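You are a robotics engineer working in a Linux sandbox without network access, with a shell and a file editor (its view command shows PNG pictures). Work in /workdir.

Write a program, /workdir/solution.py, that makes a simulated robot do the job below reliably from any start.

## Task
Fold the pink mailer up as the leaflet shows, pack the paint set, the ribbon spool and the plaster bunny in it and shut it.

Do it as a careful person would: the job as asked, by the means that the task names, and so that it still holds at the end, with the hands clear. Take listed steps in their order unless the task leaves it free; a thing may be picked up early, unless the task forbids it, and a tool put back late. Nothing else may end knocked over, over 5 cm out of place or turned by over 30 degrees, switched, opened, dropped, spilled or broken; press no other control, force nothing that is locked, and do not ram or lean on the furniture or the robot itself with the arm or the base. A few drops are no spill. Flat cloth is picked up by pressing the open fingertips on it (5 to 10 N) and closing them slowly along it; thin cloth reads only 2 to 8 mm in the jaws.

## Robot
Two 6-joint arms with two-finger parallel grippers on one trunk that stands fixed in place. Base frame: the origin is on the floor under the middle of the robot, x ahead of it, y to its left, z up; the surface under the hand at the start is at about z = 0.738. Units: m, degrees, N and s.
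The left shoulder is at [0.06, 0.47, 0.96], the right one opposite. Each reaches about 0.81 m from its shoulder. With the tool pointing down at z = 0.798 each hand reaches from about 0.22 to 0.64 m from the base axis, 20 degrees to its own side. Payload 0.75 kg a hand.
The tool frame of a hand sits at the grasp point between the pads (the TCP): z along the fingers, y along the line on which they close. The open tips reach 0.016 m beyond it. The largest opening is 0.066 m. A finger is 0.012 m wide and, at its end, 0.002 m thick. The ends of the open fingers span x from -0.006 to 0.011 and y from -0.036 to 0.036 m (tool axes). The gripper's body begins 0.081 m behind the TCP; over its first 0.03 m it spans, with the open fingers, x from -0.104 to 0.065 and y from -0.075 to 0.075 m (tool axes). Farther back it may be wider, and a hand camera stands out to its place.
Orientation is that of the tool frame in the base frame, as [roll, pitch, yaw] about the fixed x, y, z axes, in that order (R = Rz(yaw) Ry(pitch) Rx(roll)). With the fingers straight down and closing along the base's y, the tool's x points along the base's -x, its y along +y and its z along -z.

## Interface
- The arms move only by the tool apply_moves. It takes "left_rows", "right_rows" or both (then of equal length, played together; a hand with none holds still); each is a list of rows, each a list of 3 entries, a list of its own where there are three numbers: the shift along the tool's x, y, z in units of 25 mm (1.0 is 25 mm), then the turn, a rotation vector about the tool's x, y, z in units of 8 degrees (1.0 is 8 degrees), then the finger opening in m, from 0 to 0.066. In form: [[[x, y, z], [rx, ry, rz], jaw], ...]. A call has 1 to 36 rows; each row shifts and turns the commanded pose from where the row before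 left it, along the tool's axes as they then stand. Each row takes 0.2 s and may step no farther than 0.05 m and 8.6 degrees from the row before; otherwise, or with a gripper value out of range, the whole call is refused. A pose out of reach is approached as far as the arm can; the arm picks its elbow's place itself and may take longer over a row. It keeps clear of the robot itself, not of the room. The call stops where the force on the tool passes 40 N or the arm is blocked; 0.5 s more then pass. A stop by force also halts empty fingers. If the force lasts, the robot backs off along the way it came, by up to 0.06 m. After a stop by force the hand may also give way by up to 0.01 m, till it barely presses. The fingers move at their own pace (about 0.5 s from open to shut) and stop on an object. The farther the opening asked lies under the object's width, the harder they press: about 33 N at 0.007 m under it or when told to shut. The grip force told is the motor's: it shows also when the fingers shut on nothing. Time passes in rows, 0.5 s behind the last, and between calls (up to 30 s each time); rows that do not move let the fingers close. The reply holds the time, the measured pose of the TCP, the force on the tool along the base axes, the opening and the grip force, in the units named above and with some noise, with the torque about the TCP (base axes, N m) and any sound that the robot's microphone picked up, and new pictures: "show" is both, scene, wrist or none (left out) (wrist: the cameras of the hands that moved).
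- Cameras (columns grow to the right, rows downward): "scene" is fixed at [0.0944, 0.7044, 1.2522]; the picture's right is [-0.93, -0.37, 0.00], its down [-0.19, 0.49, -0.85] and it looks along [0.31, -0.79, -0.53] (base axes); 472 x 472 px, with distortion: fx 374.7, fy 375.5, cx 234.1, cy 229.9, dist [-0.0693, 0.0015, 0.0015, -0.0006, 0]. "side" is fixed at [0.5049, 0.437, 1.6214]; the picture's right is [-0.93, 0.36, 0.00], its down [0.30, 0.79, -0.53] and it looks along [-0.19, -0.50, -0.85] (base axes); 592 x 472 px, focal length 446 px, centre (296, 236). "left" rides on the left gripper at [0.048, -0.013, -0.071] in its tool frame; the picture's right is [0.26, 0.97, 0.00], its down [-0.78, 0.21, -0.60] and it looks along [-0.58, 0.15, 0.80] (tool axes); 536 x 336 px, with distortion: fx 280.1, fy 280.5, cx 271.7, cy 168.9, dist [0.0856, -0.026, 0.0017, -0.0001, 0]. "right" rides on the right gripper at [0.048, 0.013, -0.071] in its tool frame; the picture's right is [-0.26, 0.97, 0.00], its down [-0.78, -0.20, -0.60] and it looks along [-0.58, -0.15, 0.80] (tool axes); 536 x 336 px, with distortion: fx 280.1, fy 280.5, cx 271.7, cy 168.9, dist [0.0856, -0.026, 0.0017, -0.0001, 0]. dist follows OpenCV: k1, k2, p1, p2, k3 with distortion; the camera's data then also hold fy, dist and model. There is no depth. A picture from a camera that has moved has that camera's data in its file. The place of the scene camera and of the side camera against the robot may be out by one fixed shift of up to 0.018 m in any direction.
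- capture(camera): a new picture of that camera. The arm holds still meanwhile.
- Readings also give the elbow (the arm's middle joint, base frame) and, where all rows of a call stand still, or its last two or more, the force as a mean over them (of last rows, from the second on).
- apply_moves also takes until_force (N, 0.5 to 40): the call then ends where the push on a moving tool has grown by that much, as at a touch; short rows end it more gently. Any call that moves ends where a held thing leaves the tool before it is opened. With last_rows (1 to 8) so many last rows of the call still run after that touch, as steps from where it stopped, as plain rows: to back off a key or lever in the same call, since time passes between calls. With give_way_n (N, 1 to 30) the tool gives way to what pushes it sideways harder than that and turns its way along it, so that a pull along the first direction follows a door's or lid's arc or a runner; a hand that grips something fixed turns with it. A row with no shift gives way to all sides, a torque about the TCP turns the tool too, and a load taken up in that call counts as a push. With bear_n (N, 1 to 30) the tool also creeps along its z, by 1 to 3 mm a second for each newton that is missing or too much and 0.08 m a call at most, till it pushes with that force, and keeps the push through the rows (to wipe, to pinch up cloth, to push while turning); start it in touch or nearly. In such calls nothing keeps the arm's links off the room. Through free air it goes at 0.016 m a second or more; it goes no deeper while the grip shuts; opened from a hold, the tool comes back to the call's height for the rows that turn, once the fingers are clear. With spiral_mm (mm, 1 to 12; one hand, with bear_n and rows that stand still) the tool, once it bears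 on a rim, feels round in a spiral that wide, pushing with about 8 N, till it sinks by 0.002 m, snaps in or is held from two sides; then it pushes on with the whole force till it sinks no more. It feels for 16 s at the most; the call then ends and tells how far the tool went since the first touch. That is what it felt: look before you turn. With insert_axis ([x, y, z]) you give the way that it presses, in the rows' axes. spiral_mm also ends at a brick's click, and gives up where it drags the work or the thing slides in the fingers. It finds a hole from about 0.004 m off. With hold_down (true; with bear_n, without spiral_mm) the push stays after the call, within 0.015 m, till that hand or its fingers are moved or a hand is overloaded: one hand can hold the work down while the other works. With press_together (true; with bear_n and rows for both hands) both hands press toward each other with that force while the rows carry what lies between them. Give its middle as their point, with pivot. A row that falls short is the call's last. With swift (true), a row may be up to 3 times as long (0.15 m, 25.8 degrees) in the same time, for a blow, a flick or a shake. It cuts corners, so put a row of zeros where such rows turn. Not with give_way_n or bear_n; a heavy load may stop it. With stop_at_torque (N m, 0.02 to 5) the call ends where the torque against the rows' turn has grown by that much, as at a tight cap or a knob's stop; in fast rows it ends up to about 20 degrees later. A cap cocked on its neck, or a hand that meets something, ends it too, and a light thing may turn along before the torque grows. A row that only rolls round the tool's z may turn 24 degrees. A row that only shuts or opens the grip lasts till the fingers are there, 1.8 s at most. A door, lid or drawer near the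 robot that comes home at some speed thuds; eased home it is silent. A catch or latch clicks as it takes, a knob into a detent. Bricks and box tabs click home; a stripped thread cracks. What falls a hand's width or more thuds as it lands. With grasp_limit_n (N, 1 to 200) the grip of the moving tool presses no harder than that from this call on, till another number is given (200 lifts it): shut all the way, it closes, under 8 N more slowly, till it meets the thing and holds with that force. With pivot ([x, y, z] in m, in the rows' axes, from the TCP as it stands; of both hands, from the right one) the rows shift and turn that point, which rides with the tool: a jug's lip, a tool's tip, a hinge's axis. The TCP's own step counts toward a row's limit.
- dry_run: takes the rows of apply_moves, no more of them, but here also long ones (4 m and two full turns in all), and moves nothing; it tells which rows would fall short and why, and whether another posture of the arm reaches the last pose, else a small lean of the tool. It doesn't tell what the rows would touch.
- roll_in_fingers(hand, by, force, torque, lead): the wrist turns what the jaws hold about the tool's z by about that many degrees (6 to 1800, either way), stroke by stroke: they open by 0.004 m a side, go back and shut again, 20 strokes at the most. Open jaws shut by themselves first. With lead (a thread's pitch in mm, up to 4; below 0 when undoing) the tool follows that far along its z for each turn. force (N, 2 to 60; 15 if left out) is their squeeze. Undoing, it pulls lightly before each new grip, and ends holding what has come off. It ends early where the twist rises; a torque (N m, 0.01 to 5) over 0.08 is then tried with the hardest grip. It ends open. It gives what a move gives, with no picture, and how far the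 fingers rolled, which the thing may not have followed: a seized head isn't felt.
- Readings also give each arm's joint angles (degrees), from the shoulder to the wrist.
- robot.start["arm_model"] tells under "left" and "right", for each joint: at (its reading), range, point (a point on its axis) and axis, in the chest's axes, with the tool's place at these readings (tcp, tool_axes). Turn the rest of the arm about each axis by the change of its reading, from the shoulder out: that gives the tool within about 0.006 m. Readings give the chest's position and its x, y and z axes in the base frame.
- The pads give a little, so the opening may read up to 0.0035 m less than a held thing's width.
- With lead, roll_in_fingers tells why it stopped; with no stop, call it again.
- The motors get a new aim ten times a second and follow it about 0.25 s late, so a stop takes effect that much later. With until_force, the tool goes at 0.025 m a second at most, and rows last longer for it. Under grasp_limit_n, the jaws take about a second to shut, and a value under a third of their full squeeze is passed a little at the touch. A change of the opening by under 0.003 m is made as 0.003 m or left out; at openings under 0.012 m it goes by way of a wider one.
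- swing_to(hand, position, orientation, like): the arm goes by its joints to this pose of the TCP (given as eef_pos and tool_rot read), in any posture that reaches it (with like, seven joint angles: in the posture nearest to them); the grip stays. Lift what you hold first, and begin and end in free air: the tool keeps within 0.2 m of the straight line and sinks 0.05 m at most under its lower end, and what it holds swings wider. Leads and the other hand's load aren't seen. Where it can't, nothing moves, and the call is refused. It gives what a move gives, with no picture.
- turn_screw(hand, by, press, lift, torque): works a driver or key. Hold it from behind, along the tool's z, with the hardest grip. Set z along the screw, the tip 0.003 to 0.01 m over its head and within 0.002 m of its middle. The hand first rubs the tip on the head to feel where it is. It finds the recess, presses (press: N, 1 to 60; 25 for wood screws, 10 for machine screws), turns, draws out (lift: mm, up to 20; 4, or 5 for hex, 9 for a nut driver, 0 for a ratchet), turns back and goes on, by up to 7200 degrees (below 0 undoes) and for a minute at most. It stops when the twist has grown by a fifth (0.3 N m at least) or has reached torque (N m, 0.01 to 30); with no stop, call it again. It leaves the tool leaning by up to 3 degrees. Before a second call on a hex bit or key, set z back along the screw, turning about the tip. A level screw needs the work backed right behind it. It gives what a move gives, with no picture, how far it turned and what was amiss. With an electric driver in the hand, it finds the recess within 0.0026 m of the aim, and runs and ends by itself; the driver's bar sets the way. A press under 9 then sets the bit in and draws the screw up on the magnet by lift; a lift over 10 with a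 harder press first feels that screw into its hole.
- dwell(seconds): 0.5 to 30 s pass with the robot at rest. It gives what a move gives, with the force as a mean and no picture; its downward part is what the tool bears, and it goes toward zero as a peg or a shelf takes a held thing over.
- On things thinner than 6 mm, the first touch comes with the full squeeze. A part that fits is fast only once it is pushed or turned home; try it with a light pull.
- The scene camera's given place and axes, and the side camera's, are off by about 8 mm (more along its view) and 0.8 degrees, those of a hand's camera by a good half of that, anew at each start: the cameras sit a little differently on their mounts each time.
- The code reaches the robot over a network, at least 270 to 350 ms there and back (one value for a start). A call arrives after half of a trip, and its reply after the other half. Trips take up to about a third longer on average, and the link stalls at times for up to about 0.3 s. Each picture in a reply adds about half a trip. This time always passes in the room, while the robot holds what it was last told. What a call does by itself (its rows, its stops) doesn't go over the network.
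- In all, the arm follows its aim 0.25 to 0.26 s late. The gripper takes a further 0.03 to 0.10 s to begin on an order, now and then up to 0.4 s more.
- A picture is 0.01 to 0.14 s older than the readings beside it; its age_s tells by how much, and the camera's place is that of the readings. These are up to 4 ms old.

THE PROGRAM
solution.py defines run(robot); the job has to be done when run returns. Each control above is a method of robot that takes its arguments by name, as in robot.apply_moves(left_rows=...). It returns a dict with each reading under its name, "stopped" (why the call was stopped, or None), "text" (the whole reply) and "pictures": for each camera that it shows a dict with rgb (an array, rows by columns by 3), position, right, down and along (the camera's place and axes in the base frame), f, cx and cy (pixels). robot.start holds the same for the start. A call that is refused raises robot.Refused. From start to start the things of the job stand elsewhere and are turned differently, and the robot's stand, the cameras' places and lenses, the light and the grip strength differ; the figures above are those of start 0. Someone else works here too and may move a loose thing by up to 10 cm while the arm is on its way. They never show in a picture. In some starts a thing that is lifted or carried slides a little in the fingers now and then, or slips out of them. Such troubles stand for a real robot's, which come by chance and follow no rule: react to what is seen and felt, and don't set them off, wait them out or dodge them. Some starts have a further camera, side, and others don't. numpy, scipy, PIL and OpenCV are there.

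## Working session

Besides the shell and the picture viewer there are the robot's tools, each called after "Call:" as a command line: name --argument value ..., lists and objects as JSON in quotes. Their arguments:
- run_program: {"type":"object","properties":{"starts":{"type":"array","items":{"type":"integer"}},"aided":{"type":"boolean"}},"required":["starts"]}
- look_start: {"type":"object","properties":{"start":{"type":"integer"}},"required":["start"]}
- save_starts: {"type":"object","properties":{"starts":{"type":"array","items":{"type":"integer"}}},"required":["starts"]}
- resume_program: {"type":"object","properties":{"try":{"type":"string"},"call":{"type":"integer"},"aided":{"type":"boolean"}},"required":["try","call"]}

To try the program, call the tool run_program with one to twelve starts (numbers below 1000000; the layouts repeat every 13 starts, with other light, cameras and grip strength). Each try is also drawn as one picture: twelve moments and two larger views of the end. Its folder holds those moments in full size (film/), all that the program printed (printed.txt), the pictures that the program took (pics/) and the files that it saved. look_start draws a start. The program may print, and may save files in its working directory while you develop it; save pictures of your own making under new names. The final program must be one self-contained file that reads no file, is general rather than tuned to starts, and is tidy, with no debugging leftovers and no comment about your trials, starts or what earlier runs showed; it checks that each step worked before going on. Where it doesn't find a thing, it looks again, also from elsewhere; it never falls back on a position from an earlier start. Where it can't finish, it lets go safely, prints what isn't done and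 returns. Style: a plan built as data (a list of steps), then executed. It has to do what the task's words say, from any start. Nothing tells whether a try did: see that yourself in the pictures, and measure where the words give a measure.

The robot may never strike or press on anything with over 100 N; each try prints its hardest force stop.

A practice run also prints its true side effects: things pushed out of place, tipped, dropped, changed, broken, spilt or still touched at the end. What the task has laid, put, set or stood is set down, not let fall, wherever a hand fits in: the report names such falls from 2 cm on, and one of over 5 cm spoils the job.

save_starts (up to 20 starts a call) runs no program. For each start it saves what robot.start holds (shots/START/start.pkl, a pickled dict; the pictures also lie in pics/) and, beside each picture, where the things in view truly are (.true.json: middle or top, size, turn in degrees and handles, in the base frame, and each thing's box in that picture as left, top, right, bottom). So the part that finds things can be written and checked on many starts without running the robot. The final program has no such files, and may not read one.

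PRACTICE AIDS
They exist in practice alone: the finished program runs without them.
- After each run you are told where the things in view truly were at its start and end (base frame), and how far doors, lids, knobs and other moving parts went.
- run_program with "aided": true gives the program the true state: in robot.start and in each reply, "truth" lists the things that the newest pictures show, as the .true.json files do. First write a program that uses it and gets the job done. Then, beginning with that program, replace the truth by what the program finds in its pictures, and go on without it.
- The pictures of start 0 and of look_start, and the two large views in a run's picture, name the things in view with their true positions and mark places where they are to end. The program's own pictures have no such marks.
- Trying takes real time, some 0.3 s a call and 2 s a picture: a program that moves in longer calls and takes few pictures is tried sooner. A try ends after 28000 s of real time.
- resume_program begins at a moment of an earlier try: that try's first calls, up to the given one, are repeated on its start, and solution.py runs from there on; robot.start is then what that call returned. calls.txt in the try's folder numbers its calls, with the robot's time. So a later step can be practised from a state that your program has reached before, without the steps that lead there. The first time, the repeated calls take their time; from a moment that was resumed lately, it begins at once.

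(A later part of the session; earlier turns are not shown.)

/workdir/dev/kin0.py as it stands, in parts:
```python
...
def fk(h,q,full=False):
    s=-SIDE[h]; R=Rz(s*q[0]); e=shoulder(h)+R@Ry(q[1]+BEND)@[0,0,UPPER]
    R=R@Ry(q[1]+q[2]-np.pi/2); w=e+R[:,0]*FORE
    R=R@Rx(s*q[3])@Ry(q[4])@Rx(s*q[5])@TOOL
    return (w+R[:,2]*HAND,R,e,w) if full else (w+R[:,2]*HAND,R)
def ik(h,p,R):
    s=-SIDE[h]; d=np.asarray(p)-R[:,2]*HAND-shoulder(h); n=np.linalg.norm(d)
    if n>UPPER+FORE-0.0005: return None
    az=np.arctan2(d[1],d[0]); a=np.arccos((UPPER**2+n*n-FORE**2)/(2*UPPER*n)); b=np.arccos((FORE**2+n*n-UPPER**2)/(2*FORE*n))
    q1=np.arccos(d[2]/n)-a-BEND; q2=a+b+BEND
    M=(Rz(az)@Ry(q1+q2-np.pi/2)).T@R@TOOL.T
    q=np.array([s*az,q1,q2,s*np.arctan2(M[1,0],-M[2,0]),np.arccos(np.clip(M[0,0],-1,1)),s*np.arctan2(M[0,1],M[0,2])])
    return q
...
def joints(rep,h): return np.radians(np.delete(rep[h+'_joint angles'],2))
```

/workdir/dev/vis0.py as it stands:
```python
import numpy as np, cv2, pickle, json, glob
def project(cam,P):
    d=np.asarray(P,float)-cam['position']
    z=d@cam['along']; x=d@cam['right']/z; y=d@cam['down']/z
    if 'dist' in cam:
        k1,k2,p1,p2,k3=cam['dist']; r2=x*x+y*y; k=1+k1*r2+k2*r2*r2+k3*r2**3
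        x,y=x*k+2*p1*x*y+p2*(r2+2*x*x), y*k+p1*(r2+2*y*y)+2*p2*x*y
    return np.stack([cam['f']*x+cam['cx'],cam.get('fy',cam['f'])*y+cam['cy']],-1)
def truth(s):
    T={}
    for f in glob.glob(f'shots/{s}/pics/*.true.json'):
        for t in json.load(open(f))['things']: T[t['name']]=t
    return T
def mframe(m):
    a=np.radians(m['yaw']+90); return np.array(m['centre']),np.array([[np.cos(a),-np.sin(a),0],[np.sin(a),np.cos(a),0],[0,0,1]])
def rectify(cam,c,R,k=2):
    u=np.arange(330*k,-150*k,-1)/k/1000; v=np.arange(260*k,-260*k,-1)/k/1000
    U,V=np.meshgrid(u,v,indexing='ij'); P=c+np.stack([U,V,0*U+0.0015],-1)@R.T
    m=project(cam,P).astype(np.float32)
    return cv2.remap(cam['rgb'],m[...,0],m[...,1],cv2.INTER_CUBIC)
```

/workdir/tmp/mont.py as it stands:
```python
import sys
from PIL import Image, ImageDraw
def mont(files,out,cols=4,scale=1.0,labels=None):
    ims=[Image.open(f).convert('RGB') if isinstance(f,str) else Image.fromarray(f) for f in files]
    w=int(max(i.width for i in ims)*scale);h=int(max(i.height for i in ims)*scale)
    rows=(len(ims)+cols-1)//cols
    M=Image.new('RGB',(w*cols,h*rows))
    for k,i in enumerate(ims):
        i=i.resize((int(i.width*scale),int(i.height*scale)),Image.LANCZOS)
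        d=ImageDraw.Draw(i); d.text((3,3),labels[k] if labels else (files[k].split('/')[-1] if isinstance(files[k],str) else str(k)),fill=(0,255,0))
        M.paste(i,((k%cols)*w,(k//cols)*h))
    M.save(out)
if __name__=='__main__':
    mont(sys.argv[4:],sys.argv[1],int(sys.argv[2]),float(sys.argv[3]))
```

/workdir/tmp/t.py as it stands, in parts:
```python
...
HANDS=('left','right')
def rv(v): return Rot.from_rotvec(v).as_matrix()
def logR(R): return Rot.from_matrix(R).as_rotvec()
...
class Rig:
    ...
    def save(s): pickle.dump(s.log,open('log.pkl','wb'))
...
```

```bash
cd /workdir; grep -v '^v \|^$' runs/003_start7/printed.txt | cut -c1-220 | head -40; grep '^v ' runs/003_start7/printed.txt | cut -c1-120| sed -n '1~5p'
```

```text
a left t 3.1 p [0.3306 0.3277 0.9989] err [ 0.6 -2.3 -1.1] [-0.8  0.1  0.1] F [6.8, -5.0, 1.8] 0.0659 None
a right t 3.1 p [ 0.3333 -0.331   0.9986] err [ 3.3 -1.  -1.4] [ 0.1  0.1 -0.7] F [6.8, 2.6, 1.1] 0.0659 None
swing 4.2 [0.3299, 0.3299, 0.9988] [-179.8, 0.1, 134.8]
swing 5.2 [0.3304, -0.3321, 0.9966] [179.7, -0.6, -135.6]
d left t 103.1 p [0.3111 0.0432 0.7602] err [ -4.9  12.2 -21.8] [2.8 1.6 0.4] F [-0.6, 1.6, -5.0] 0.0659 None
dn left t 104.6 p [0.3145 0.0381 0.7545] err [-1.5  7.1 -1.5] [1.4 0.7 0.1] F [-6.8, 11.1, 11.1] 0.0659 None
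dn left t 106.6 p [0.315  0.0372 0.7546] err [-1.   6.2  2.6] [ 1.2  0.6 -0.1] F [-7.9, 13.2, 16.8] 0.0659 None
dn left t 108.1 p [0.3157 0.0362 0.7546] err [-0.3  5.2  6.6] [ 1.   0.5 -0.2] F [-7.3, 13.8, 21.2] 0.0659 None
dn left t 109.6 p [0.3164 0.035  0.7546] err [ 0.4  4.  10.6] [ 0.8  0.4 -0.3] F [-5.7, 11.2, 25.3] 0.0659 None
dn left t 111.1 p [0.3165 0.0348 0.7545] err [ 0.5  3.8 14.5] [ 0.8  0.3 -0.3] F [-7.5, 15.6, 30.2] 0.0659 None
dn left t 113.0 p [0.3177 0.0324 0.7547] err [ 1.7  1.4 18.7] [ 0.3 -0.  -0.4] F [-9.5, 17.6, 33.5] 0.0659 None
dn left t 114.3 p [0.3176 0.0324 0.7551] err [ 1.6  1.4 23.1] [ 0.3  0.1 -0.4] F [-0.7, 1.0, 0.9] 0.0659 stopped in row 2 (left hand): the force on the tool passed its limit at 40 N (the readings are from after the stop)
dn left t 115.7 p [0.3177 0.0322 0.755 ] err [ 1.7  1.2 28. ] [ 0.2  0.1 -0.4] F [-2.0, 2.7, 7.2] 0.0659 None
dn left t 117.2 p [0.3179 0.032  0.755 ] err [ 1.9  1.  33. ] [ 0.1 -0.  -0.6] F [-4.6, 8.6, 12.9] 0.0659 None
dn left t 118.7 p [0.3178 0.0318 0.7548] err [ 1.8  0.8 37.8] [ 0.1 -0.  -0.7] F [-7.8, 13.3, 20.3] 0.0659 None
up left t 121.4 p [0.3132 0.0352 0.8424] err [-2.8  4.2 10.4] [ 1.6  0.9 -0.8] F [-0.8, -0.6, -5.5] 0.0 None
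up left t 123.8 p [0.3139 0.0349 0.8433] err [-2.1  3.9 11.3] [ 1.6  0.8 -0.9] F [-1.2, 2.0, -5.0] 0.03 None
a left t 127.6 p [0.3348 0.3289 1.0222] err [ 4.8 -1.1 22.2] [-0.4 -0.1 -0.7] F [7.3, -4.7, 2.4] 0.03 None
d right t 218.2 p [ 0.3182 -0.0551  0.7773] err [ 2.2 -6.1 -4.7] [-0.4  0.5 -0.9] F [-6.1, -7.7, 2.2] 0.0659 None
dn right t 219.7 p [ 0.3186 -0.0553  0.7505] err [ 2.6 -6.3 -5.5] [-0.7  0.5 -0.8] F [-4.6, -7.8, 3.1] 0.0659 None
dn right t 221.7 p [ 0.3194 -0.0547  0.7495] err [ 3.4 -5.7 -2.5] [-0.5  0.3 -0.8] F [-3.8, -7.7, 7.1] 0.0657 None
dn right t 223.2 p [ 0.3198 -0.0545  0.7495] err [ 3.8 -5.5  1.5] [-0.4  0.2 -0.8] F [-4.3, -8.9, 11.9] 0.0654 None
dn right t 224.6 p [ 0.3212 -0.0528  0.7491] err [ 5.2 -3.8  5.1] [-0.1 -0.1 -0.8] F [-7.1, -9.6, 15.8] 0.0652 None
dn right t 226.1 p [ 0.3217 -0.0523  0.749 ] err [ 5.7 -3.3  9. ] [-0.  -0.2 -0.8] F [-8.3, -10.8, 21.6] 0.065 None
dn right t 228.1 p [ 0.3227 -0.0508  0.7492] err [ 6.7 -1.8 13.2] [ 0.3 -0.4 -0.8] F [-8.3, -11.7, 24.1] 0.065 None
dn right t 229.6 p [ 0.3236 -0.0495  0.749 ] err [ 7.6 -0.5 17. ] [ 0.5 -0.6 -0.8] F [-9.1, -13.0, 26.5] 0.0647 None
dn right t 231.1 p [ 0.3252 -0.0477  0.749 ] err [ 9.2  1.3 22. ] [ 0.9 -0.9 -0.8] F [-8.7, -13.3, 32.0] 0.0645 None
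dn right t 232.5 p [ 0.3259 -0.0455  0.7493] err [ 9.9  3.5 27.3] [ 1.2 -1.  -1. ] F [0.3, -0.1, 4.5] 0.0655 stopped in row 3 (right hand): the force on the tool passed its limit at 40 N (the readings are from after the 
dn right t 233.9 p [ 0.3263 -0.0443  0.7491] err [10.3  4.7 32.1] [ 1.6 -1.2 -1. ] F [-2.2, -2.1, 3.9] 0.0659 None
up right t 236.8 p [ 0.3214 -0.052   0.8485] err [ 5.4 -3.  16.5] [-0.  -0.4 -0.9] F [-0.2, -0.9, -4.6] 0.0 None
up right t 239.1 p [ 0.3217 -0.0515  0.8494] err [ 5.7 -2.5 17.4] [ 0.2 -0.5 -0.8] F [-0.3, 0.6, -3.5] 0.03 None
a right t 242.7 p [ 0.3302 -0.3319  1.0208] err [ 0.2 -1.9 20.8] [ 1.5 -1.1 -0.7] F [6.6, 4.4, 2.0] 0.03 None
..................................................
v left t 9.9 p [0.4238 0.0316 0.8572] err [ -1.2   6.  -11.5] [1.2 1.2 0.7] F [-13.4, 16.9, -0.6] 0.0659 None
v left t 25.9 p [0.3617 0.133  0.8071] err [ -5.4   2.2 -14.5] [ 1.4  1.1 -0.3] F [8.3, -10.1, -3.8] 0.0659 None
v left t 44.5 p [0.4306 0.003  0.7628] err [-4.6  3.3 -8.2] [0.9 0.6 0.1] F [-14.4, 14.2, 6.3] 0.0657 None
v left t 63.2 p [0.3897 0.0743 0.7756] err [-3.1 -0.5 -3.5] [ 0.3  0.3 -0.3] F [1.8, -2.0, 3.9] 0.0659 None
v left t 85.2 p [0.321  0.0315 0.8361] err [ -4.7   2.8 -18.4] [ 1.7  1.  -0.9] F [8.1, -10.8, -4.0] 0.0659 None
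v left t 100.7 p [0.3272 0.1315 0.7646] err [-0.8  1.9 -6.1] [ 0.7  0.7 -0.8] F [3.5, -4.6, 1.0] 0.0659 None
v right t 143.7 p [ 0.2948 -0.167   0.8534] err [ 2.6 -4.5 -9.4] [-1.1  0.9 -1.1] F [5.4, 7.0, -2.9] 0.0659 None
v right t 161.5 p [ 0.4325 -0.0276  0.8115] err [  0.2  -5.2 -14.5] [-1.2  0.8 -0.8] F [3.9, 7.6, -1.1] 0.0659 None
v right t 179.0 p [ 0.4433 -0.0489  0.7696] err [ 1.3 -3.8 -3.7] [-0.3  0.2 -0. ] F [-1.5, -0.6, 2.3] 0.0659 None
v right t 197.0 p [0.3807 0.0047 0.8188] err [ 3.  -6.2 -7.1] [-1.1  0.3 -0.2] F [-5.9, -11.8, 1.8] 0.0659 None
v right t 213.2 p [ 0.3269 -0.1798  0.9283] err [  3.4  -3.2 -11. ] [-0.5  1.2 -0.5] F [10.6, 6.8, -1.2] 0.0659 None
```

```bash
cd /workdir; cat >> dev/kin0.py <<'E'
def jac(h,q):
    p,R=fk(h,q); J=np.zeros((6,6))
    for i in range(6):
        p2,R2=fk(h,q+1e-5*np.eye(6)[i]); J[:,i]=np.r_[p2-p,logR(R2@R.T)]/1e-5
    return J
def reppose(rep,h): return np.array(rep[h+'_eef_pos']),Rot.from_euler('xyz',rep[h+'_tool_rot'],degrees=True).as_matrix()
E
cat dev/lib0.py dev/kin0.py - > tmp/t.py <<'E'
for s in (7,9,4):
  L=pickle.load(open(f'runs/003_start{s}/log.pkl','rb'))
  print([ (i,[l for l in rep['text'].split('\n') if 'reach' in l]) for i,(t,c,rep) in enumerate(L) if 'reach' in rep['text']][:3])
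  for h in HANDS:
    A=[];prev=None
    for tag,cmd,rep in L:
        if 't' not in rep: continue
        if tag=='v' and np.abs(cmd[h][0]-prev).max()>1e-6:
            q=ik(h,*reppose(rep,h)); qc=ik(h,*cmd[h]); J=jac(h,q); tau=-J.T@np.r_[rep[h+'_contact_force'],rep[h+'_ft_torque']]
            A.append([np.degrees(qc-q),tau,J[2],np.degrees(q-pq)])
        prev=cmd[h][0]; pq=joints(rep,h)
    A=np.array(A)
    if s==7 and h=='left':
        for a in A[:14]: print(a[0].round(1),a[1].round(2),a[3].round(0))
    print(s,h,'std dq',A[:,0].std(0).round(2),'mean',A[:,0].mean(0).round(2),'|tau|',np.abs(A[:,1]).mean(0).round(2))
E
python3 tmp/t.py | cut -c1-400
```

```text
[]
[ 0.4 -0.1 -2.1 -0.2  0.4 -0.3] [ 0.4  -2.45 -4.17 -0.04 -4.16 -0.13] [ 24.  71. -85.  -4.  21.  12.]
[ 0.4 -1.8 -0.1 -0.2  0.2 -0.5] [-0.16  0.33  3.94 -0.01  2.65 -0.13] [  2. -27.  62.  -4. -30. -14.]
[ 0.3 -0.3 -1.6  0.5  0.5  0.5] [-1.63 -2.09 -4.4   0.31 -4.05  0.13] [  0.  19. -50.  31.  31.  84.]
[ 0.3 -2.  -0.  -0.3 -0.1 -0.1] [ 0.74  0.4   3.88  0.11  2.68 -0.12] [  7. -20.  45. -23. -31. -13.]
[-0.3 -0.2 -1.6 -0.2  0.6 -0.4] [-0.42 -0.81 -3.07 -0.56 -2.21 -0.09] [ -17.    5.  -16.   -9.   20. -111.]
[-0.4 -1.7 -0.3  0.3  0.2 -0.2] [-0.18  0.15  3.75 -0.4   2.51 -0.09] [ -0.  -4.  22.  19. -28. -16.]
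[-0.3 -0.6  0.3  0.5 -0.   0.3] [-0.23  0.81  0.69 -0.18  0.09  0.14] [-10.   6.   1.  32.  14.  32.]
[ 0.3 -0.6 -1.1 -0.1 -0.   0.3] [ 0.44 -0.66 -3.6   0.04 -2.48 -0.01] [ 20.   8. -22. -44. -28.  -9.]
[-0.3 -0.7 -0.8 -0.  -0.1  0.7] [-0.08 -2.76 -4.33  0.15 -3.78  0.08] [ -1.   4. -38.   3.  62.  70.]
[-0.3 -0.5 -0.4  0.3  0.1 -0.5] [-0.25  0.83 -0.85 -0.07 -0.91 -0.12] [ -8.  -7.  47.   9. -51. -90.]
[-0.1  0.  -1.6  0.1  0.6 -0. ] [-1.36 -0.11 -3.5   0.12 -3.82 -0.03] [ -1.  19. -35.  11.  14. -11.]
[-0.2 -2.  -0.3 -0.4  0.4  0.5] [-0.42  0.64  4.15 -0.09  3.16  0.1 ] [ -2. -21.  29. -23.  -6.  41.]
[ 0.4 -2.1  0.3 -0.6 -0.2  0.1] [-0.32  0.18  3.57  0.27  2.77 -0.14] [  8. -15.   7. -20.   6. -11.]
[ 0.1 -0.2 -1.5  0.1  0.4 -0.4] [ 0.38 -0.64 -3.19 -0.04 -2.3  -0.08] [  7.   8.  -4.  14.  -9. -13.]
7 left std dq [0.28 0.76 0.72 0.26 0.28 0.38] mean [-0.05 -1.04 -0.57  0.01  0.11  0.09] |tau| [0.45 1.02 3.44 0.17 2.58 0.1 ]Traceback (most recent call last):
  File "/workdir/tmp/t.py", line 76, in <module>
    q=ik(h,*reppose(rep,h)); qc=ik(h,*cmd[h]); J=jac(h,q); tau=-J.T@np.r_[rep[h+'_contact_force'],rep[h+'_ft_torque']]
                                                 ~~~^^^^^
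  File "/workdir/tmp/t.py", line 63, in jac
    p,R=fk(h,q); J=np.zeros((6,6))
        ~~^^^^^
  File "/workdir/tmp/t.py", line 46, in fk
    s=-SIDE[h]; R=Rz(s*q[0]); e=shoulder(h)+R@Ry(q[1]+BEND)@[0,0,UPPER]
                       ~^^^
TypeError: 'NoneType' object is not subscriptable
```

```bash
cd /workdir; cat > dev/blank0.py <<'E'
from scipy import ndimage, optimize
HALF=np.array([(-117.5,0),(-118.8,5),(-122.5,8.7),(-127.5,10),(-127.5,90),(-125.5,90.5),(-124,120),(-110,145),(-66,145),(-61,140),(-59,140),(-59,163.5),(-55.5,163.5),(-53,237.2),(-42,237.2),(-39,240),(-23,240),(-20,237.2),
 (20,237.2),(23,240),(39,240),(42,237.2),(53,237.2),(55.5,163.5),(59,163.5),(59,140),(61,140),(66,145),(110,145),(124,120),(125.5,90.5),(128,90),(128,84),(130.5,84),(133.5,97),(140,110),(150,122),(165,134),(183,142.5),(214,142.5),(234,84),(242,83),(242,78),(286,77),(293,75.5),(299,71.5),(303,66),(304.5,59),(304.5,0)])/1000
def outline(half=HALF):
    return np.vstack([half,(half*[1,-1])[-2:0:-1]])
SLOTS=[np.array([(su*31-12.5,sv*87-2.2),(su*31+12.5,sv*87-2.2),(su*31+12.5,sv*87+2.2),(su*31-12.5,sv*87+2.2)])/1000 for su in(1,-1) for sv in (1,-1)]
def samples(poly,step=0.003,minlen=0.006):
    P=[];N=[];I=[]
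    for i,(a,b) in enumerate(zip(poly,np.roll(poly,-1,0))):
        l=np.linalg.norm(b-a)
        if l<minlen: continue
        d=(b-a)/l
        for t in np.linspace(0.002,l-0.002,max(1,int(l/step))): P.append([*(a+d*t),0]); N.append([-d[1],d[0],0]); I.append(i)
    return np.array(P),np.array(N),np.array(I)
def pinkness(rgb):
    f=rgb.astype(np.float32); return f[...,0]-2*f[...,1]+f[...,2]
def masks(rgb):
    f=cv2.GaussianBlur(rgb.astype(np.float32),(0,0),1); v=f.max(2)
    r=pinkness(f)/(v+10); dark=v<0.33*np.percentile(v,90)
    return (r>0.16)&~dark,dark
def moved(cam,x,about):
    R=rv(x[3:]); c=dict(cam); c['position']=about+R@(cam['position']-about)+x[:3]
    for k in('right','down','along'): c[k]=R@cam[k]
    return c
def samp(img,px): return ndimage.map_coordinates(img,[px[...,1],px[...,0]],order=1,mode='nearest')
def fitcam(cam,c,R,half=HALF):
    pink,dark=masks(cam['rgb']); H,W=pink.shape
    P,N,I=samples(outline(half)); P0=P; P=c+P@R.T; N=N@R.T
    near=cv2.dilate(cv2.morphologyEx(dark.astype(np.uint8),cv2.MORPH_OPEN,np.ones((7,7))),np.ones((11,11)))>0
    edge=(pink&~ndimage.binary_erosion(pink,border_value=1))&~near
    gy,gx=np.gradient(cv2.GaussianBlur(pink.astype(np.float32),(0,0),2)); ys,xs=np.nonzero(edge)
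    E=np.c_[xs,ys].astype(float); G=-np.c_[gx[ys,xs],gy[ys,xs]]; G/=np.linalg.norm(G,axis=1,keepdims=True)+1e-9
    from scipy.spatial import cKDTree
    x=np.zeros(6); about=cam['position']+cam['along']*0.09
    def view(x):
        k=moved(cam,x,about); a=project(k,P); b=project(k,P+np.cross(N,[0,0,1])*1e-4)-a; n=np.c_[b[:,1],-b[:,0]]; n/=np.linalg.norm(n,axis=1,keepdims=True)
        d=P-k['position']; ok=(d@k['along']>0.6*np.linalg.norm(d,axis=1)); return a,n,ok
    prior=np.r_[[1/0.01]*3,[1/0.06]*3]
    for sc in (20,15,10,7,5,3,2):
        a,n,ok=view(x); idx=np.nonzero(ok)[0]
        d,j=cKDTree(np.c_[a,n*sc*2][idx]).query(np.c_[E,G*sc*2][::2]); k=d<sc*4; j=idx[j[k]]; e=E[::2][k]
        x=optimize.least_squares(lambda x:np.r_[((project(moved(cam,x,about),P[j])-e)*n[j]).sum(1)/sc*2,x*prior],x,loss='cauchy',x_scale=1/prior).x
    f=cv2.GaussianBlur(pinkness(cam['rgb']),(0,0),0.8)
    for it in range(3):
        a,n,ok=view(x); ok&=(a[:,0]>6)&(a[:,0]<W-7)&(a[:,1]>6)&(a[:,1]<H-7); ok&=samp(near.astype(np.float32),a)<0.1
        t=np.linspace(-4,4,17); pr=samp(f,a[:,None]+n[:,None]*t[:,None])
        hi=pr[:,:3].mean(1); lo=pr[:,-3:].mean(1); ok&=hi-lo>0.5*np.median(f[pink])
        off=np.clip((pr-lo[:,None])/(hi-lo+1e-6)[:,None],0,1).mean(1)*8.5-4.25
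        e=(a+n*off[:,None])[ok]; j=np.nonzero(ok)[0]
        r=optimize.least_squares(lambda x:np.r_[((project(moved(cam,x,about),P[j])-e)*n[j]).sum(1)/0.7,x*prior],x,loss='cauchy',x_scale=1/prior); x=r.x
    k=moved(cam,x,about); res=-r.fun[:-6]*0.7; scale=((project(k,P[j]+N[j]*1e-3)-project(k,P[j]))*n[j]).sum(1)
    return dict(cam=k,x=x,res=res,mm=res/scale,scale=scale,P=P0[j],I=I[j],e=e,n=n[j],cov=np.linalg.inv(r.jac.T@r.jac))
E
cat dev/lib0.py dev/kin0.py dev/vis0.py dev/blank0.py - > tmp/t.py <<'E'
from mont import mont
out={};ims=[]
for s in (7,9,4):
  L=pickle.load(open(f'runs/003_start{s}/log.pkl','rb')); out[s]=[]
  for i,(tag,cmd,rep) in enumerate(L):
    if tag!='cap': last=rep; lt=tag; continue
    (name,cam),=rep['pictures'].items()
    m=[t for t in rep['truth'] if t['name']=='pink mailer'][0]; c,R=mframe(m); c[2]+=0.0015
    F=fitcam(cam,c,R); F.update(name=name,cam0=cam,rep=last,cmd=cmd,tag=lt,c=c,R=R); out[s].append(F)
    if s==9: print(i,name,lt,m['centre'],m['yaw'],len(F['res']),np.median(np.abs(F['res'])).round(2),(F['x'][:3]*1000).round(1),np.degrees(F['x'][3:]).round(1),(np.sqrt(np.diag(F['cov']))[:3]*1000).max().round(1))
    im=cam['rgb'].copy()
    for p in project(F['cam'],c+F['P']@R.T): cv2.circle(im,tuple(np.round(p).astype(int)),1,(0,0,255),-1)
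    if s==9 and name in HANDS: ims.append(im)
pickle.dump(out,open('tmp/cal.pkl','wb')); mont(ims[::7][:9],'tmp/a.png',3,0.8)
E
python3 tmp/t.py | cut -c1-200
```

```text
2 scene a [0.335, -0.019, 0.742] -77.0 538 0.16 [-0.2 15.1 13.5] [0.  0.5 0.6] 0.8
3 side a [0.335, -0.019, 0.742] -77.0 473 0.16 [11.7 10.1 -2.4] [-0.6  0.7  0.4] 1.6
5 left v [0.335, -0.019, 0.742] -77.0 87 0.2 [-10.    1.7   5. ] [-0.4  1.1 -0.4] 0.3
7 left v [0.335, -0.019, 0.742] -77.0 135 0.19 [-7.1 -6.1  8.2] [-1.3  1.6 -0.5] 0.8
9 left v [0.335, -0.019, 0.742] -77.0 206 0.35 [-7.3  5.4  8.4] [-0.7  1.4 -1.2] 0.3
11 left v [0.335, -0.019, 0.742] -77.0 195 0.24 [-3.7  8.4  7.4] [-1.1  0.6 -0.6] 0.2
13 left v [0.335, -0.019, 0.742] -77.0 179 0.15 [-2.6  4.3 10.1] [-2.4 -0.2  0.3] 0.2
15 left v [0.335, -0.019, 0.742] -77.0 140 0.11 [-6.8  8.4  3.1] [-0.7  0.3 -0.3] 0.8
17 left v [0.335, -0.019, 0.742] -77.0 33 0.11 [-3.6 -0.2  4.2] [-1.   1.  -1.6] 10.7
19 left v [0.335, -0.019, 0.742] -77.0 202 0.39 [-8.3  6.9  6.7] [-1.3  1.  -0.9] 0.2
21 left v [0.335, -0.019, 0.742] -77.0 260 0.24 [-7.6  8.   6.1] [-0.2  1.7 -0.8] 0.5
22 side v [0.335, -0.019, 0.742] -77.0 374 0.16 [14.  11.2 -1.7] [-0.7  0.9  0.4] 1.7
23 scene v [0.335, -0.019, 0.742] -77.0 540 0.17 [-0.4 15.3 13.5] [0.  0.5 0.7] 0.8
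25 left v [0.335, -0.019, 0.742] -77.0 156 0.19 [-2.6  7.9  5.3] [-0.3  1.1 -0.9] 1.2
27 left v [0.335, -0.019, 0.742] -77.0 217 0.21 [-5.4 -5.7  9. ] [-1.9  1.1 -0.8] 0.4
29 left v [0.335, -0.019, 0.742] -77.0 157 0.13 [-6.5  9.4  4.4] [-0.3  0.1  0.1] 1.6
31 left v [0.335, -0.019, 0.742] -77.0 71 0.12 [-5.5 -4.7 11.9] [-1.9  1.2 -0.2] 0.7
33 left v [0.335, -0.019, 0.742] -77.0 209 0.18 [-5.4  7.4  7.3] [-1.2 -0.1 -0.4] 0.3
35 left v [0.335, -0.019, 0.742] -77.0 186 0.16 [-4.9 -6.9  7.7] [-1.3  0.9 -1.1] 0.6
37 left v [0.335, -0.019, 0.742] -77.0 39 0.11 [-3.3  7.4  5.9] [-0.8  1.4 -0.6] 1.3
39 left v [0.335, -0.019, 0.742] -77.0 174 0.17 [-6.6  2.9  7.6] [-1.6  0.8 -0.9] 0.6
41 left v [0.335, -0.019, 0.742] -77.0 144 0.2 [-4.1  6.9  6.3] [-0.7  0.9 -0.8] 1.0
42 side v [0.335, -0.019, 0.742] -77.0 152 1.0 [ 821.5 -175.3 -177.9] [14.5 68.2 -3.1] 5.3
43 scene v [0.335, -0.019, 0.742] -77.0 541 0.17 [-0.5 15.4 13.8] [0.  0.5 0.7] 0.8
45 left v [0.335, -0.019, 0.742] -77.0 234 0.33 [-8.3  6.1  7.2] [-0.7  1.8 -0.9] 0.4
47 left v [0.335, -0.019, 0.742] -77.0 218 0.17 [-2.9  9.   6.6] [-1.4  1.1 -0.8] 0.6
49 left v [0.335, -0.019, 0.742] -77.0 155 0.19 [3.2 4.2 8.5] [-0.2  2.2 -1.8] 1.2
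51 left v [0.335, -0.019, 0.742] -77.0 20 0.07 [-3.8 -3.6 -6.8] [-0.5  0.7 -0.5] 8.3
53 left v [0.335, -0.019, 0.742] -77.0 92 0.2 [-10.   -3.5   7.8] [-1.2  1.4 -0.3] 0.6
55 left v [0.335, -0.019, 0.742] -77.0 158 0.14 [-1.1  4.6 10.4] [-2.5 -0.1 -0.3] 1.0
57 left v [0.335, -0.019, 0.742] -77.0 177 0.18 [-9.5  1.3  7. ] [-1.5  0.8 -0.7] 0.3
59 left v [0.335, -0.019, 0.742] -77.0 157 0.19 [-4.9 -4.1 10. ] [-1.6  0.8 -1. ] 0.5
62 left dn [0.335, -0.019, 0.742] -77.0 3 0.29 [ 0.3 -1.2  4.1] [-8.3 -0.8 -0.2] 12.5
67 left dn [0.336, -0.021, 0.742] -78.0 4 0.16 [ 1.2 -1.3  4. ] [-8.  -1.6 -0.1] 12.0
73 left dn [0.339, -0.025, 0.742] -78.0 1 0.01 [ 0.2 -1.2  4.2] [-8.  -0.8 -0.2] 12.9
75 left up [0.341, -0.025, 0.743] -78.0 54 0.08 [-5.5 -1.3  6.1] [-0.9  1.4 -1.6] 12.2
77 left up [0.341, -0.025, 0.743] -78.0 116 0.08 [-6.  -0.3  6.3] [-0.6  1.3 -1.4] 1.8
80 right v [0.341, -0.025, 0.743] -78.0 52 0.16 [ 0.1 -2.7  8.1] [ 0.6  3.8 -2. ] 0.6
82 right v [0.341, -0.025, 0.743] -78.0 221 0.21 [-1.8  1.5 10.1] [ 0.8  2.3 -0.3] 0.7
84 right v [0.341, -0.025, 0.743] -78.0 170 0.16 [4.  0.8 5.8] [ 0.3  2.4 -0.5] 1.2
86 right v [0.341, -0.025, 0.743] -78.0 121 0.35 [-6.1 -4.5  3.6] [-0.6  2.2 -1.2] 0.7
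88 right v [0.341, -0.025, 0.743] -78.0 36 0.05 [ -3.2 -12.5   7. ] [-0.9  2.2 -0.7] 6.5
90 right v [0.341, -0.025, 0.743] -78.0 310 0.24 [-5.6 -9.1  1.4] [ 0.6  2.  -0.7] 0.2
92 right v [0.341, -0.025, 0.743] -78.0 188 0.17 [-2.4 -4.8  3.8] [ 0.9  1.9 -1. ] 0.7
94 right v [0.341, -0.025, 0.743] -78.0 266 0.25 [-4.2 -3.7  9.6] [ 1.7  1.5 -0.1] 0.4
96 right v [0.341, -0.025, 0.743] -78.0 170 0.29 [-3.4 -8.7  0.8] [-0.2  1.9 -0.9] 0.4
97 side v [0.341, -0.025, 0.743] -78.0 426 0.17 [14.6 13.7 -1. ] [-0.5  0.7 -0.3] 1.6
98 scene v [0.341, -0.025, 0.743] -78.0 452 0.19 [ 7.7 12.1 14.3] [ 0.   0.5 -0.1] 0.9
100 right v [0.341, -0.025, 0.743] -78.0 163 0.17 [-5.6 -5.4  3.4] [ 0.2  2.3 -0.9] 0.2
102 right v [0.341, -0.025, 0.743] -78.0 92 0.37 [ 1.1 -0.7  6.9] [ 0.6  2.  -1. ] 1.3
104 right v [0.341, -0.025, 0.743] -78.0 171 0.27 [-3.2  3.6  3.6] [-0.8  2.  -0.9] 1.0
106 right v [0.341, -0.025, 0.743] -78.0 130 0.13 [-1.7 -1.1  3.3] [ 0.3  2.  -0.5] 0.8
108 right v [0.341, -0.025, 0.743] -78.0 113 0.18 [ -3.2 -11.6   2.7] [-0.4  2.7 -1.3] 0.7
110 right v [0.341, -0.025, 0.743] -78.0 161 0.24 [-2.9 -9.3  0.2] [-0.9  1.9 -1.4] 0.5
112 right v [0.341, -0.025, 0.743] -78.0 160 0.26 [-1.3 -0.9  8.6] [ 0.3  3.1 -0.7] 0.9
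114 right v [0.341, -0.025, 0.743] -78.0 205 0.21 [-4.2 -5.7  3.5] [ 0.4  2.3 -0.2] 0.8
116 right v [0.341, -0.025, 0.743] -78.0 93 0.21 [-1.8 -3.3  6.8] [ 0.4  2.  -0.2] 1.0
117 side v [0.341, -0.025, 0.743] -78.0 434 0.17 [14.2 13.4 -1.3] [-0.5  0.7 -0.3] 1.5
118 scene v [0.341, -0.025, 0.743] -78.0 454 0.17 [ 8.3 11.9 14.9] [ 0.1  0.5 -0.2] 0.9
120 right v [0.341, -0.025, 0.743] -78.0 161 0.32 [-4.3 -5.6  2.2] [-0.5  2.5 -0.7] 0.8
122 right v [0.341, -0.025, 0.743] -78.0 162 0.09 [-2.3 -2.   4.7] [ 0.3  1.8 -0.7] 0.7
124 right v [0.341, -0.025, 0.743] -78.0 255 0.16 [-1.5 -6.1  8.3] [1.4 2.  0.2] 0.6
126 right v [0.341, -0.025, 0.743] -78.0 172 0.26 [-0.8  0.6  9.1] [ 1.2  2.3 -0.2] 0.9
128 right v [0.341, -0.025, 0.743] -78.0 197 0.22 [-3.5 -2.8  6.2] [ 0.7  1.9 -0.5] 0.7
130 right v [0.341, -0.025, 0.743] -78.0 266 0.17 [-3.3 -5.   3.4] [ 1.   2.  -0.2] 0.4
132 right v [0.341, -0.025, 0.743] -78.0 133 0.1 [-1.  -8.4  6. ] [ 0.5  2.3 -0.6] 1.8
134 right v [0.341, -0.025, 0.743] -78.0 215 0.21 [-2.1 -7.   6.6] [ 0.8  2.4 -0.2] 0.5
137 right dn [0.341, -0.025, 0.743] -78.0 12 0.22 [ 0.1 -0.5 -0.6] [16.8  6.5 -0.5] 10.0
142 right dn [0.342, -0.025, 0.742] -78.0 0 nan [0. 0. 0.] [ 0. -0.  0.] 10.0
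148 right dn [0.346, -0.02, 0.743] -78.0 0 nan [ 0.  0. -0.] [-0.  0.  0.] 10.0
150 right up [0.346, -0.02, 0.743] -78.0 72 0.12 [-3.7 -5.8  3.9] [ 0.1  2.1 -0.6] 0.9
152 right up [0.346, -0.02, 0.743] -78.0 109 0.12 [-5.1 -6.6  3.4] [ 0.2  1.7 -0.6] 0.9
numpy/_core/fromnumeric.py:3860: RuntimeWarning: Mean of empty slice.
  return _methods._mean(a, axis=axis, dtype=dtype,
numpy/_core/_methods.py:144: RuntimeWarning: invalid value encountered in scalar divide
  ret = ret.dtype.type(ret / rcount)
```

```bash
cd /workdir; cat dev/lib0.py dev/kin0.py dev/vis0.py dev/blank0.py - > tmp/t.py <<'E'
from PIL import Image
out=pickle.load(open('tmp/cal.pkl','rb'))
k=4
u=np.arange(-135*k,310*k)/k/1000; v=np.arange(245*k,-5*k,-1)/k/1000
U,V=np.meshgrid(u,v); acc=0;wt=0
for s in out:
  for F in out[s]:
    if F['name'] not in HANDS or len(F['res'])<150 or np.median(np.abs(F['res']))>0.4: continue
    cam=F['cam']; pink,dark=masks(cam['rgb']); near=cv2.dilate(cv2.morphologyEx(dark.astype(np.uint8),cv2.MORPH_OPEN,np.ones((9,9))),np.ones((11,11)))
    for sg in (1,-1):
        P=F['c']+np.stack([U,V*sg,0*U],-1)@F['R'].T; m=project(cam,P).astype(np.float32); d=P-cam['position']; n=np.linalg.norm(d,axis=2)
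        w=cv2.remap(1-near.astype(np.float32),m[...,0],m[...,1],cv2.INTER_LINEAR); w=(w>0.99)*(d@cam['along']>0.6*n)*(0.2/n)**4*(d[...,2]/n)**4
        acc=acc+cv2.remap(cam['rgb'],m[...,0],m[...,1],cv2.INTER_CUBIC)*w[...,None]; wt=wt+w
im=(acc/(wt[...,None]+1e-9)).astype(np.uint8)
o=im.copy()
cv2.polylines(o,[np.round(np.c_[(HALF[:,0]*1000+135)*k,(245-HALF[:,1]*1000)*k]).astype(np.int32)],False,(0,0,255),1)
Image.fromarray(o).save('tmp/a.png')
E
python3 tmp/t.py
```

```text
(no output)
```

View /workdir/tmp/a.png

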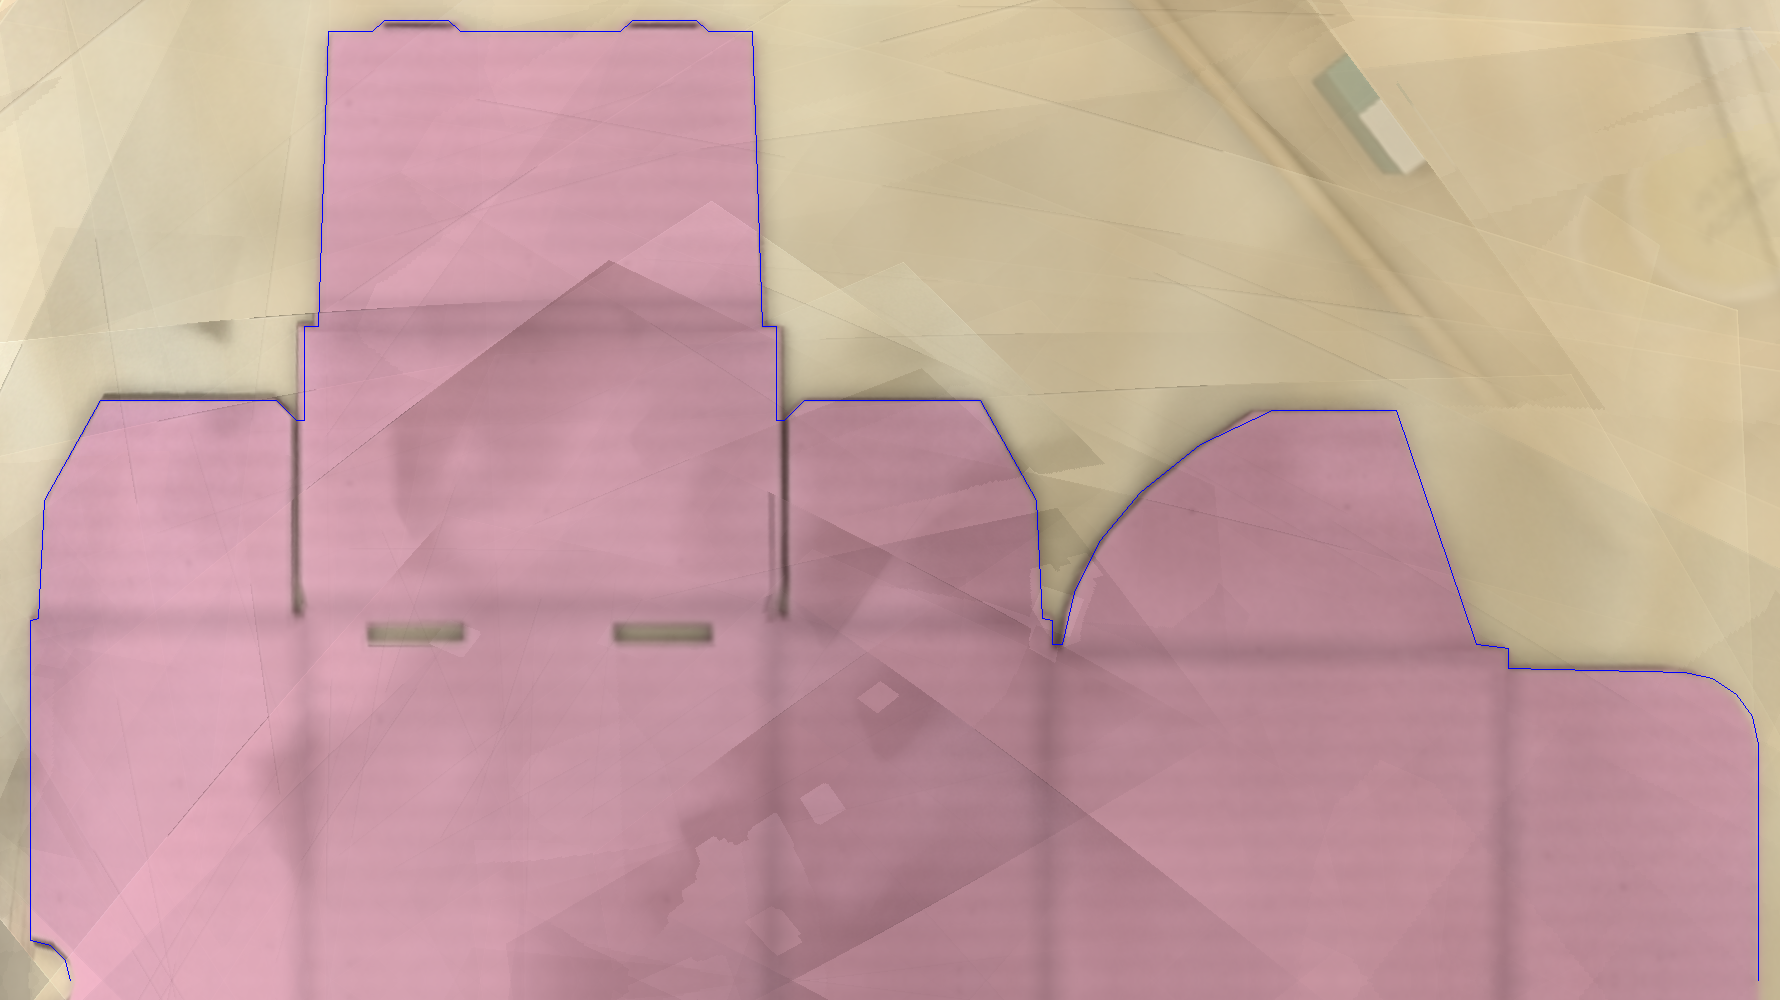

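```bash
cd /workdir; python3 - <<'E'
s=open('dev/blank0.py').read()
a=s.index('HALF=');b=s.index('def outline')
s=s[:a]+'''HALF=np.array([(-117.5,0),(-118.8,5),(-122.5,8.7),(-127.5,10),(-127.5,91),(-125.5,91.5),(-124,120),(-110,145),(-66,145),(-62,141),(-60.3,141),(-60.3,163.7),(-55.5,163.7),(-53,237.2),(-40,237.2),(-39,238.5),(-23,238.5),(-22,237.2),
 (22,237.2),(23,238.5),(39,238.5),(40,237.2),(53,237.2),(55.5,163.7),(60.3,163.7),(60.3,141),(62,141),(66,145),(110,145),(124,120),(125.5,91.5),(128,91),(128,84),(130.7,84),(133.7,97),(140.2,110),(150.2,122),(165,134.2),(178.5,142.3),(214,142.3),(234,84),(242,83),(242,78.2),(286,77.5),(293,76),(299,71.7),(303,66),(304.5,59),(304.5,0)])/1000
'''+s[b:]
open('dev/blank0.py','w').write(s)
E
cat dev/lib0.py dev/kin0.py dev/vis0.py dev/blank0.py - > tmp/t.py <<'E'
import warnings; warnings.simplefilter('ignore')
out=pickle.load(open('tmp/cal.pkl','rb'))
def grav(h,q):
    def U(q):
        p,R,e,w=fk(h,q,True); return 9.81*(0.8*0.6*e[2]+0.75*(0.4*e[2]+0.6*w[2])+0.85*(p+R@[-0.012,0,-0.115])[2])
    return np.array([-(U(q+1e-5*np.eye(6)[i])-U(q))/1e-5 for i in range(6)])
D={}
for s in out:
  for h in HANDS:
    A=[];pq=None
    for F in out[s]:
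        if F['name']!=h or F['tag']!='v': continue
        G=fitcam(F['cam0'],F['c'],F['R']); q=joints(F['rep'],h)
        if pq is not None and len(G['res'])>110 and np.median(np.abs(G['res']))<0.4:
            A.append(dict(q=q,dq=q-pq,e=ik(h,*F['cmd'][h])-q,x=G['x'],cov=G['cov'],g=grav(h,q),J=jac(h,q),pose=reppose(F['rep'],h),about=F['cam0']['position']+0.09*F['cam0']['along'],res=np.median(np.abs(G['res']))))
        pq=q
    D[s,h]=A
pickle.dump(D,open('tmp/cal2.pkl','wb'))
E
python3 tmp/t.py
cat dev/lib0.py dev/kin0.py - > tmp/t2.py <<'E'
D=pickle.load(open('tmp/cal2.pkl','rb'))
def hat(v): return np.cross(np.eye(3),v)
for key,A in D.items():
    M=[];Y=[];W=[]
    for a in A:
        p,R=a['pose']; T=np.eye(6); T[:3,3:]=-hat(a['about']-p); J=T@a['J']
        HE=np.zeros((6,6)); HE[:3,:3]=R; HE[3:,3:]=R
        M.append(np.c_[J,J*np.tanh(a['dq']/0.02),J*a['g'],J*np.tanh(a['g']/0.05),HE]); Y.append(a['x']); W.append(np.linalg.cholesky(np.linalg.inv(a['cov']+np.diag([0.0005]*3+[0.002]*3)**2)).T)
    pr=np.r_[[0.03]*6,[0.01]*6,[0.01]*6,[0.01]*6,[0.005]*3,[0.01]*3]
    x=np.linalg.lstsq(np.vstack([w@m for w,m in zip(W,M)]+[np.diag(1/pr)]),np.concatenate([w@y for w,y in zip(W,Y)]+[0*pr]),rcond=None)[0]
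    r=np.array([y-m@x for y,m in zip(Y,M)])
    print(key,len(A),np.mean([a['res'] for a in A]).round(2),'rms',(r[:,:3].std(0)*1000).round(1),np.degrees(r[:,3:].std(0)).round(2)); print('   off',np.degrees(x[:6]).round(1),'back',np.degrees(x[6:12]).round(2),'g',np.degrees(x[12:18]).round(2),'sg',np.degrees(x[18:24]).round(2),'he',(x[24:27]*1000).round(1),np.degrees(x[27:]).round(1))
    if key==(9,'left'):
        for a,m,y in zip(A,M,Y):
            d=np.linalg.solve(m[:,:6],y-m[:,24:]@x[24:]); print(np.degrees(d).round(1),np.degrees(a['dq']).round(0),np.degrees(a['e']).round(1),a['g'].round(2))
E
python3 tmp/t2.py
```

```text
(7, 'left') 16 0.21 rms [1.6 1.4 1. ] [0.44 0.4  0.28]
   off [ 2.4  1.9 -1.3 -6.7 -0.1  1.1] back [-0.05  0.03 -0.   -0.04 -0.05  0.03] g [-0.   -0.13  0.09  0.19  0.23 -0.01] sg [-0.    0.21 -0.14 -0.02 -0.05  0.02] he [ 2.8 -5.1 -6.8] [-0.1  0.4 -0.1]
(7, 'right') 19 0.21 rms [1.2 1.5 1.1] [0.38 0.35 0.18]
   off [-0.7  1.  -1.1  0.8  2.6  0.8] back [ 0.02  0.02 -0.01 -0.   -0.03 -0.03] g [-0.   -0.08  0.01  0.62 -0.07 -0.  ] sg [-0.    0.12 -0.12  0.02 -0.06  0.23] he [ 2.   1.8 -4.9] [-0.  -0.2  0.1]
(9, 'left') 20 0.2 rms [1.1 0.8 0.9] [0.18 0.14 0.15]
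   off [-0.5 -1.   1.4  1.3 -0.6 -1.6] back [ 0.03 -0.    0.    0.02  0.11 -0.  ] g [ 0.    0.04 -0.15  0.23  0.9  -0.09] sg [ 0.   -0.11  0.15  0.09 -0.05 -0.13] he [ 4.8 -6.3 -4.3] [0.5 0.1 0.1]
[-0.6 -0.5  0.1  1.7  0.3 -1.6] [ 7.  0. -5.  7.  0. 71.] [ 0.2 -1.6 -0.7  0.1 -0.1  0.2] [-0.    8.1   3.48  0.07 -0.01 -0.01]
[-0.3 -1.   1.4  1.1 -0.7 -1.4] [ -16.    7.  -21.   -9.   22. -111.] [-0.2 -0.6 -0.7  0.   0.1 -0.5] [-0.    8.76  3.63  0.02 -0.13  0.02]
[-0.5 -0.9  1.2  1.2 -0.8 -1.6] [  0.  -7.  27.  18. -30. -15.] [-0.4 -1.7 -0.4  0.4  0.4 -0.3] [-0.    7.95  3.28 -0.17 -0.05  0.01]
[-0.7 -0.8  1.3  1.4 -0.9 -2.2] [-9.  6.  1. 32. 13. 34.] [-0.2 -0.7  0.2  0.3 -0.1  0.5] [-0.    8.    2.95 -0.4  -0.28  0.07]
[-0.4 -0.6  1.   1.1 -0.8 -1.5] [ 19.  10. -24. -42. -26. -13.] [ 0.2 -0.4 -1.4 -0.2  0.2 -0.1] [-0.    9.36  3.78 -0.07  0.24 -0.02]
[-0.5 -1.3  2.1  1.3 -1.5 -1.7] [ -3.  -3.  -6. -12.   9.  29.] [-0.1 -2.1 -0.7  0.1 -0.   0.5] [-0.    8.96  3.63 -0.05  0.04  0.  ]
[-0.4 -0.9  0.9  1.4 -0.3 -1.5] [  8. -15.   8. -19.   4. -13.] [ 0.2 -2.  -0.1 -0.2  0.  -0.2] [-0.    8.09  3.8   0.15  0.05 -0.02]
[-0.5 -0.1 -0.2  1.4  0.1 -1.9] [  6.   8.  -5.  14.  -8. -12.] [ 0.1 -0.7 -0.8  0.  -0.3 -0. ] [-0.    8.65  3.79 -0.02  0.11 -0.01]
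[-0.6 -1.1  1.2  1.6 -0.5 -1.8] [ -4.   1.  -1.  12.  13. 124.] [-0.2 -2.1 -0.1  0.2 -0.1  0.6] [ 0.    8.59  3.67  0.02 -0.02 -0.  ]
[-0.1 -0.8  1.1  0.7 -0.7 -0.7] [  -5.   -1.   22.    4.  -43. -130.] [-0.3 -0.4 -0.1  0.4 -0.3 -0.4] [-0.    8.14  3.31 -0.13  0.21 -0.02]
[-0.6 -0.9  1.2  1.4 -0.8 -2. ] [ -7.  -7.  19.  23. -12. -96.] [-0.2 -1.9  0.   0.5  0.1 -0.3] [-0.    7.57  3.09 -0.25  0.03  0.03]
[-0.4 -0.3 -0.1  1.4  0.3 -1.4] [ 21.  29. -73. -34.  43. 126.] [ 0.1 -0.3 -1.6 -0.   0.4  0.8] [-0.    9.93  3.89  0.09  0.07  0.  ]
[-0.7 -0.6  0.7  1.4 -0.4 -2.1] [-4. -3. -2. 18.  0. 48.] [-0.1 -2.  -0.1  0.  -0.3  0.9] [-0.    8.49  3.68 -0.14  0.13  0.02]
[-0.4 -0.2 -0.1  1.1  0.1 -1.5] [  3.   3. -11. -10.   9. -51.] [ 0.3 -0.6 -1.   0.1  0.1 -0.3] [-0.    8.8   3.8  -0.12  0.09 -0.  ]
[-0.5 -1.3  2.   1.4 -1.  -1.4] [-10.   4. -12. -20.  17.   7.] [ 0.1 -0.7 -0.5 -0.2 -0.2  0.9] [-0.    9.06  3.79  0.12 -0.02 -0.01]
[-0.6 -1.   1.4  1.4 -0.9 -1.7] [ -3.  -9.  11.  19.   2. -29.] [-0.2 -2.5  0.8  0.4 -0.4 -0.2] [-0.    8.35  3.68 -0.14 -0.11  0.02]
[-0.5  2.3 -5.   1.2  2.6 -2.1] [ 14.  22. -43.  -8.  24.   1.] [-0.1 -2.5  3.2  0.3 -2.1  0.3] [-0.    9.48  3.58 -0.04 -0.15  0.02]
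[-0.8  0.1 -0.1  1.4  0.2 -2.3] [-17.  15. -31.  47.  23. -51.] [-0.  -1.   0.   0.8 -0.7 -0.4] [-0.    9.11  3.56 -0.47 -0.12  0.07]
[-0.3 -0.8  0.9  1.1 -0.6 -1.4] [ 14. -29.  37. -39. -17.  14.] [ 0.6 -1.5 -0.1 -0.1 -0.2  0.9] [-0.    6.83  3.34 -0.06  0.05  0.01]
[-0.5 -0.8  0.8  1.4 -0.1 -1.5] [  4.  33. -56.   2.  13.  63.] [ 0.2 -0.7 -0.6  0.2 -0.4  0.5] [-0.    9.66  3.93 -0.01  0.13  0.02]
(9, 'right') 21 0.19 rms [1.  0.9 0.9] [0.21 0.23 0.19]
   off [-1.   0.4 -0.5  1.7  1.3 -0.9] back [-0.02 -0.01  0.01  0.02  0.   -0.02] g [-0.   -0.03  0.07 -0.25 -0.11  0.02] sg [-0.    0.04 -0.05  0.05 -0.02  0.03] he [ 0.5  4.6 -4.6] [-0.2 -0.1 -0.1]
(4, 'left') 19 0.22 rms [1.  1.3 0.7] [0.17 0.19 0.14]
   off [ 0.2 -0.6  0.   0.6 -0.8  3.9] back [ 0.    0.04  0.03 -0.    0.02 -0.01] g [-0.    0.03  0.1   0.64  0.19 -0.02] sg [-0.   -0.06  0.01  0.03 -0.07  0.11] he [-0.5  2.  -0.7] [-0.1  0.1 -0.4]
(4, 'right') 19 0.19 rms [1.  0.7 0.9] [0.18 0.19 0.18]
   off [-0.4  0.  -0.1  0.8 -0.   1.3] back [ 0.01 -0.01 -0.02  0.   -0.03  0.04] g [ 0.    0.01  0.08 -0.47  0.04 -0.01] sg [ 0.    0.   -0.01  0.03 -0.01 -0.12] he [-3.3  0.6  4. ] [-0.1  0.7  0.1]
```

```bash
cd /workdir
cat dev/lib0.py dev/kin0.py dev/vis0.py - > tmp/t.py <<'E'
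from mont import mont
ims=[]
for f,box in (('019',(215,80,365,260)),('022',(215,80,365,260)),('024',(230,80,380,260)),('027',(215,80,365,260))):
    im=cv2.imread(f'runs/002_start0/pics/{f}_left.png')[box[1]:box[3],box[0]:box[2],::-1]
    ims.append(cv2.resize((255*(im/255.)**0.5).astype(np.uint8),None,fx=3,fy=3,interpolation=cv2.INTER_CUBIC))
mont(ims,'tmp/a.png',4,1)
L=pickle.load(open('runs/003_start9/log.pkl','rb'))
mont([(255*(L[i][2]['pictures']['left']['rgb']/255.)**0.5).astype(np.uint8) for i in (73,75,77)],'tmp/b.png',3,1)
E
python3 tmp/t.py
```

```text
(no output)
```

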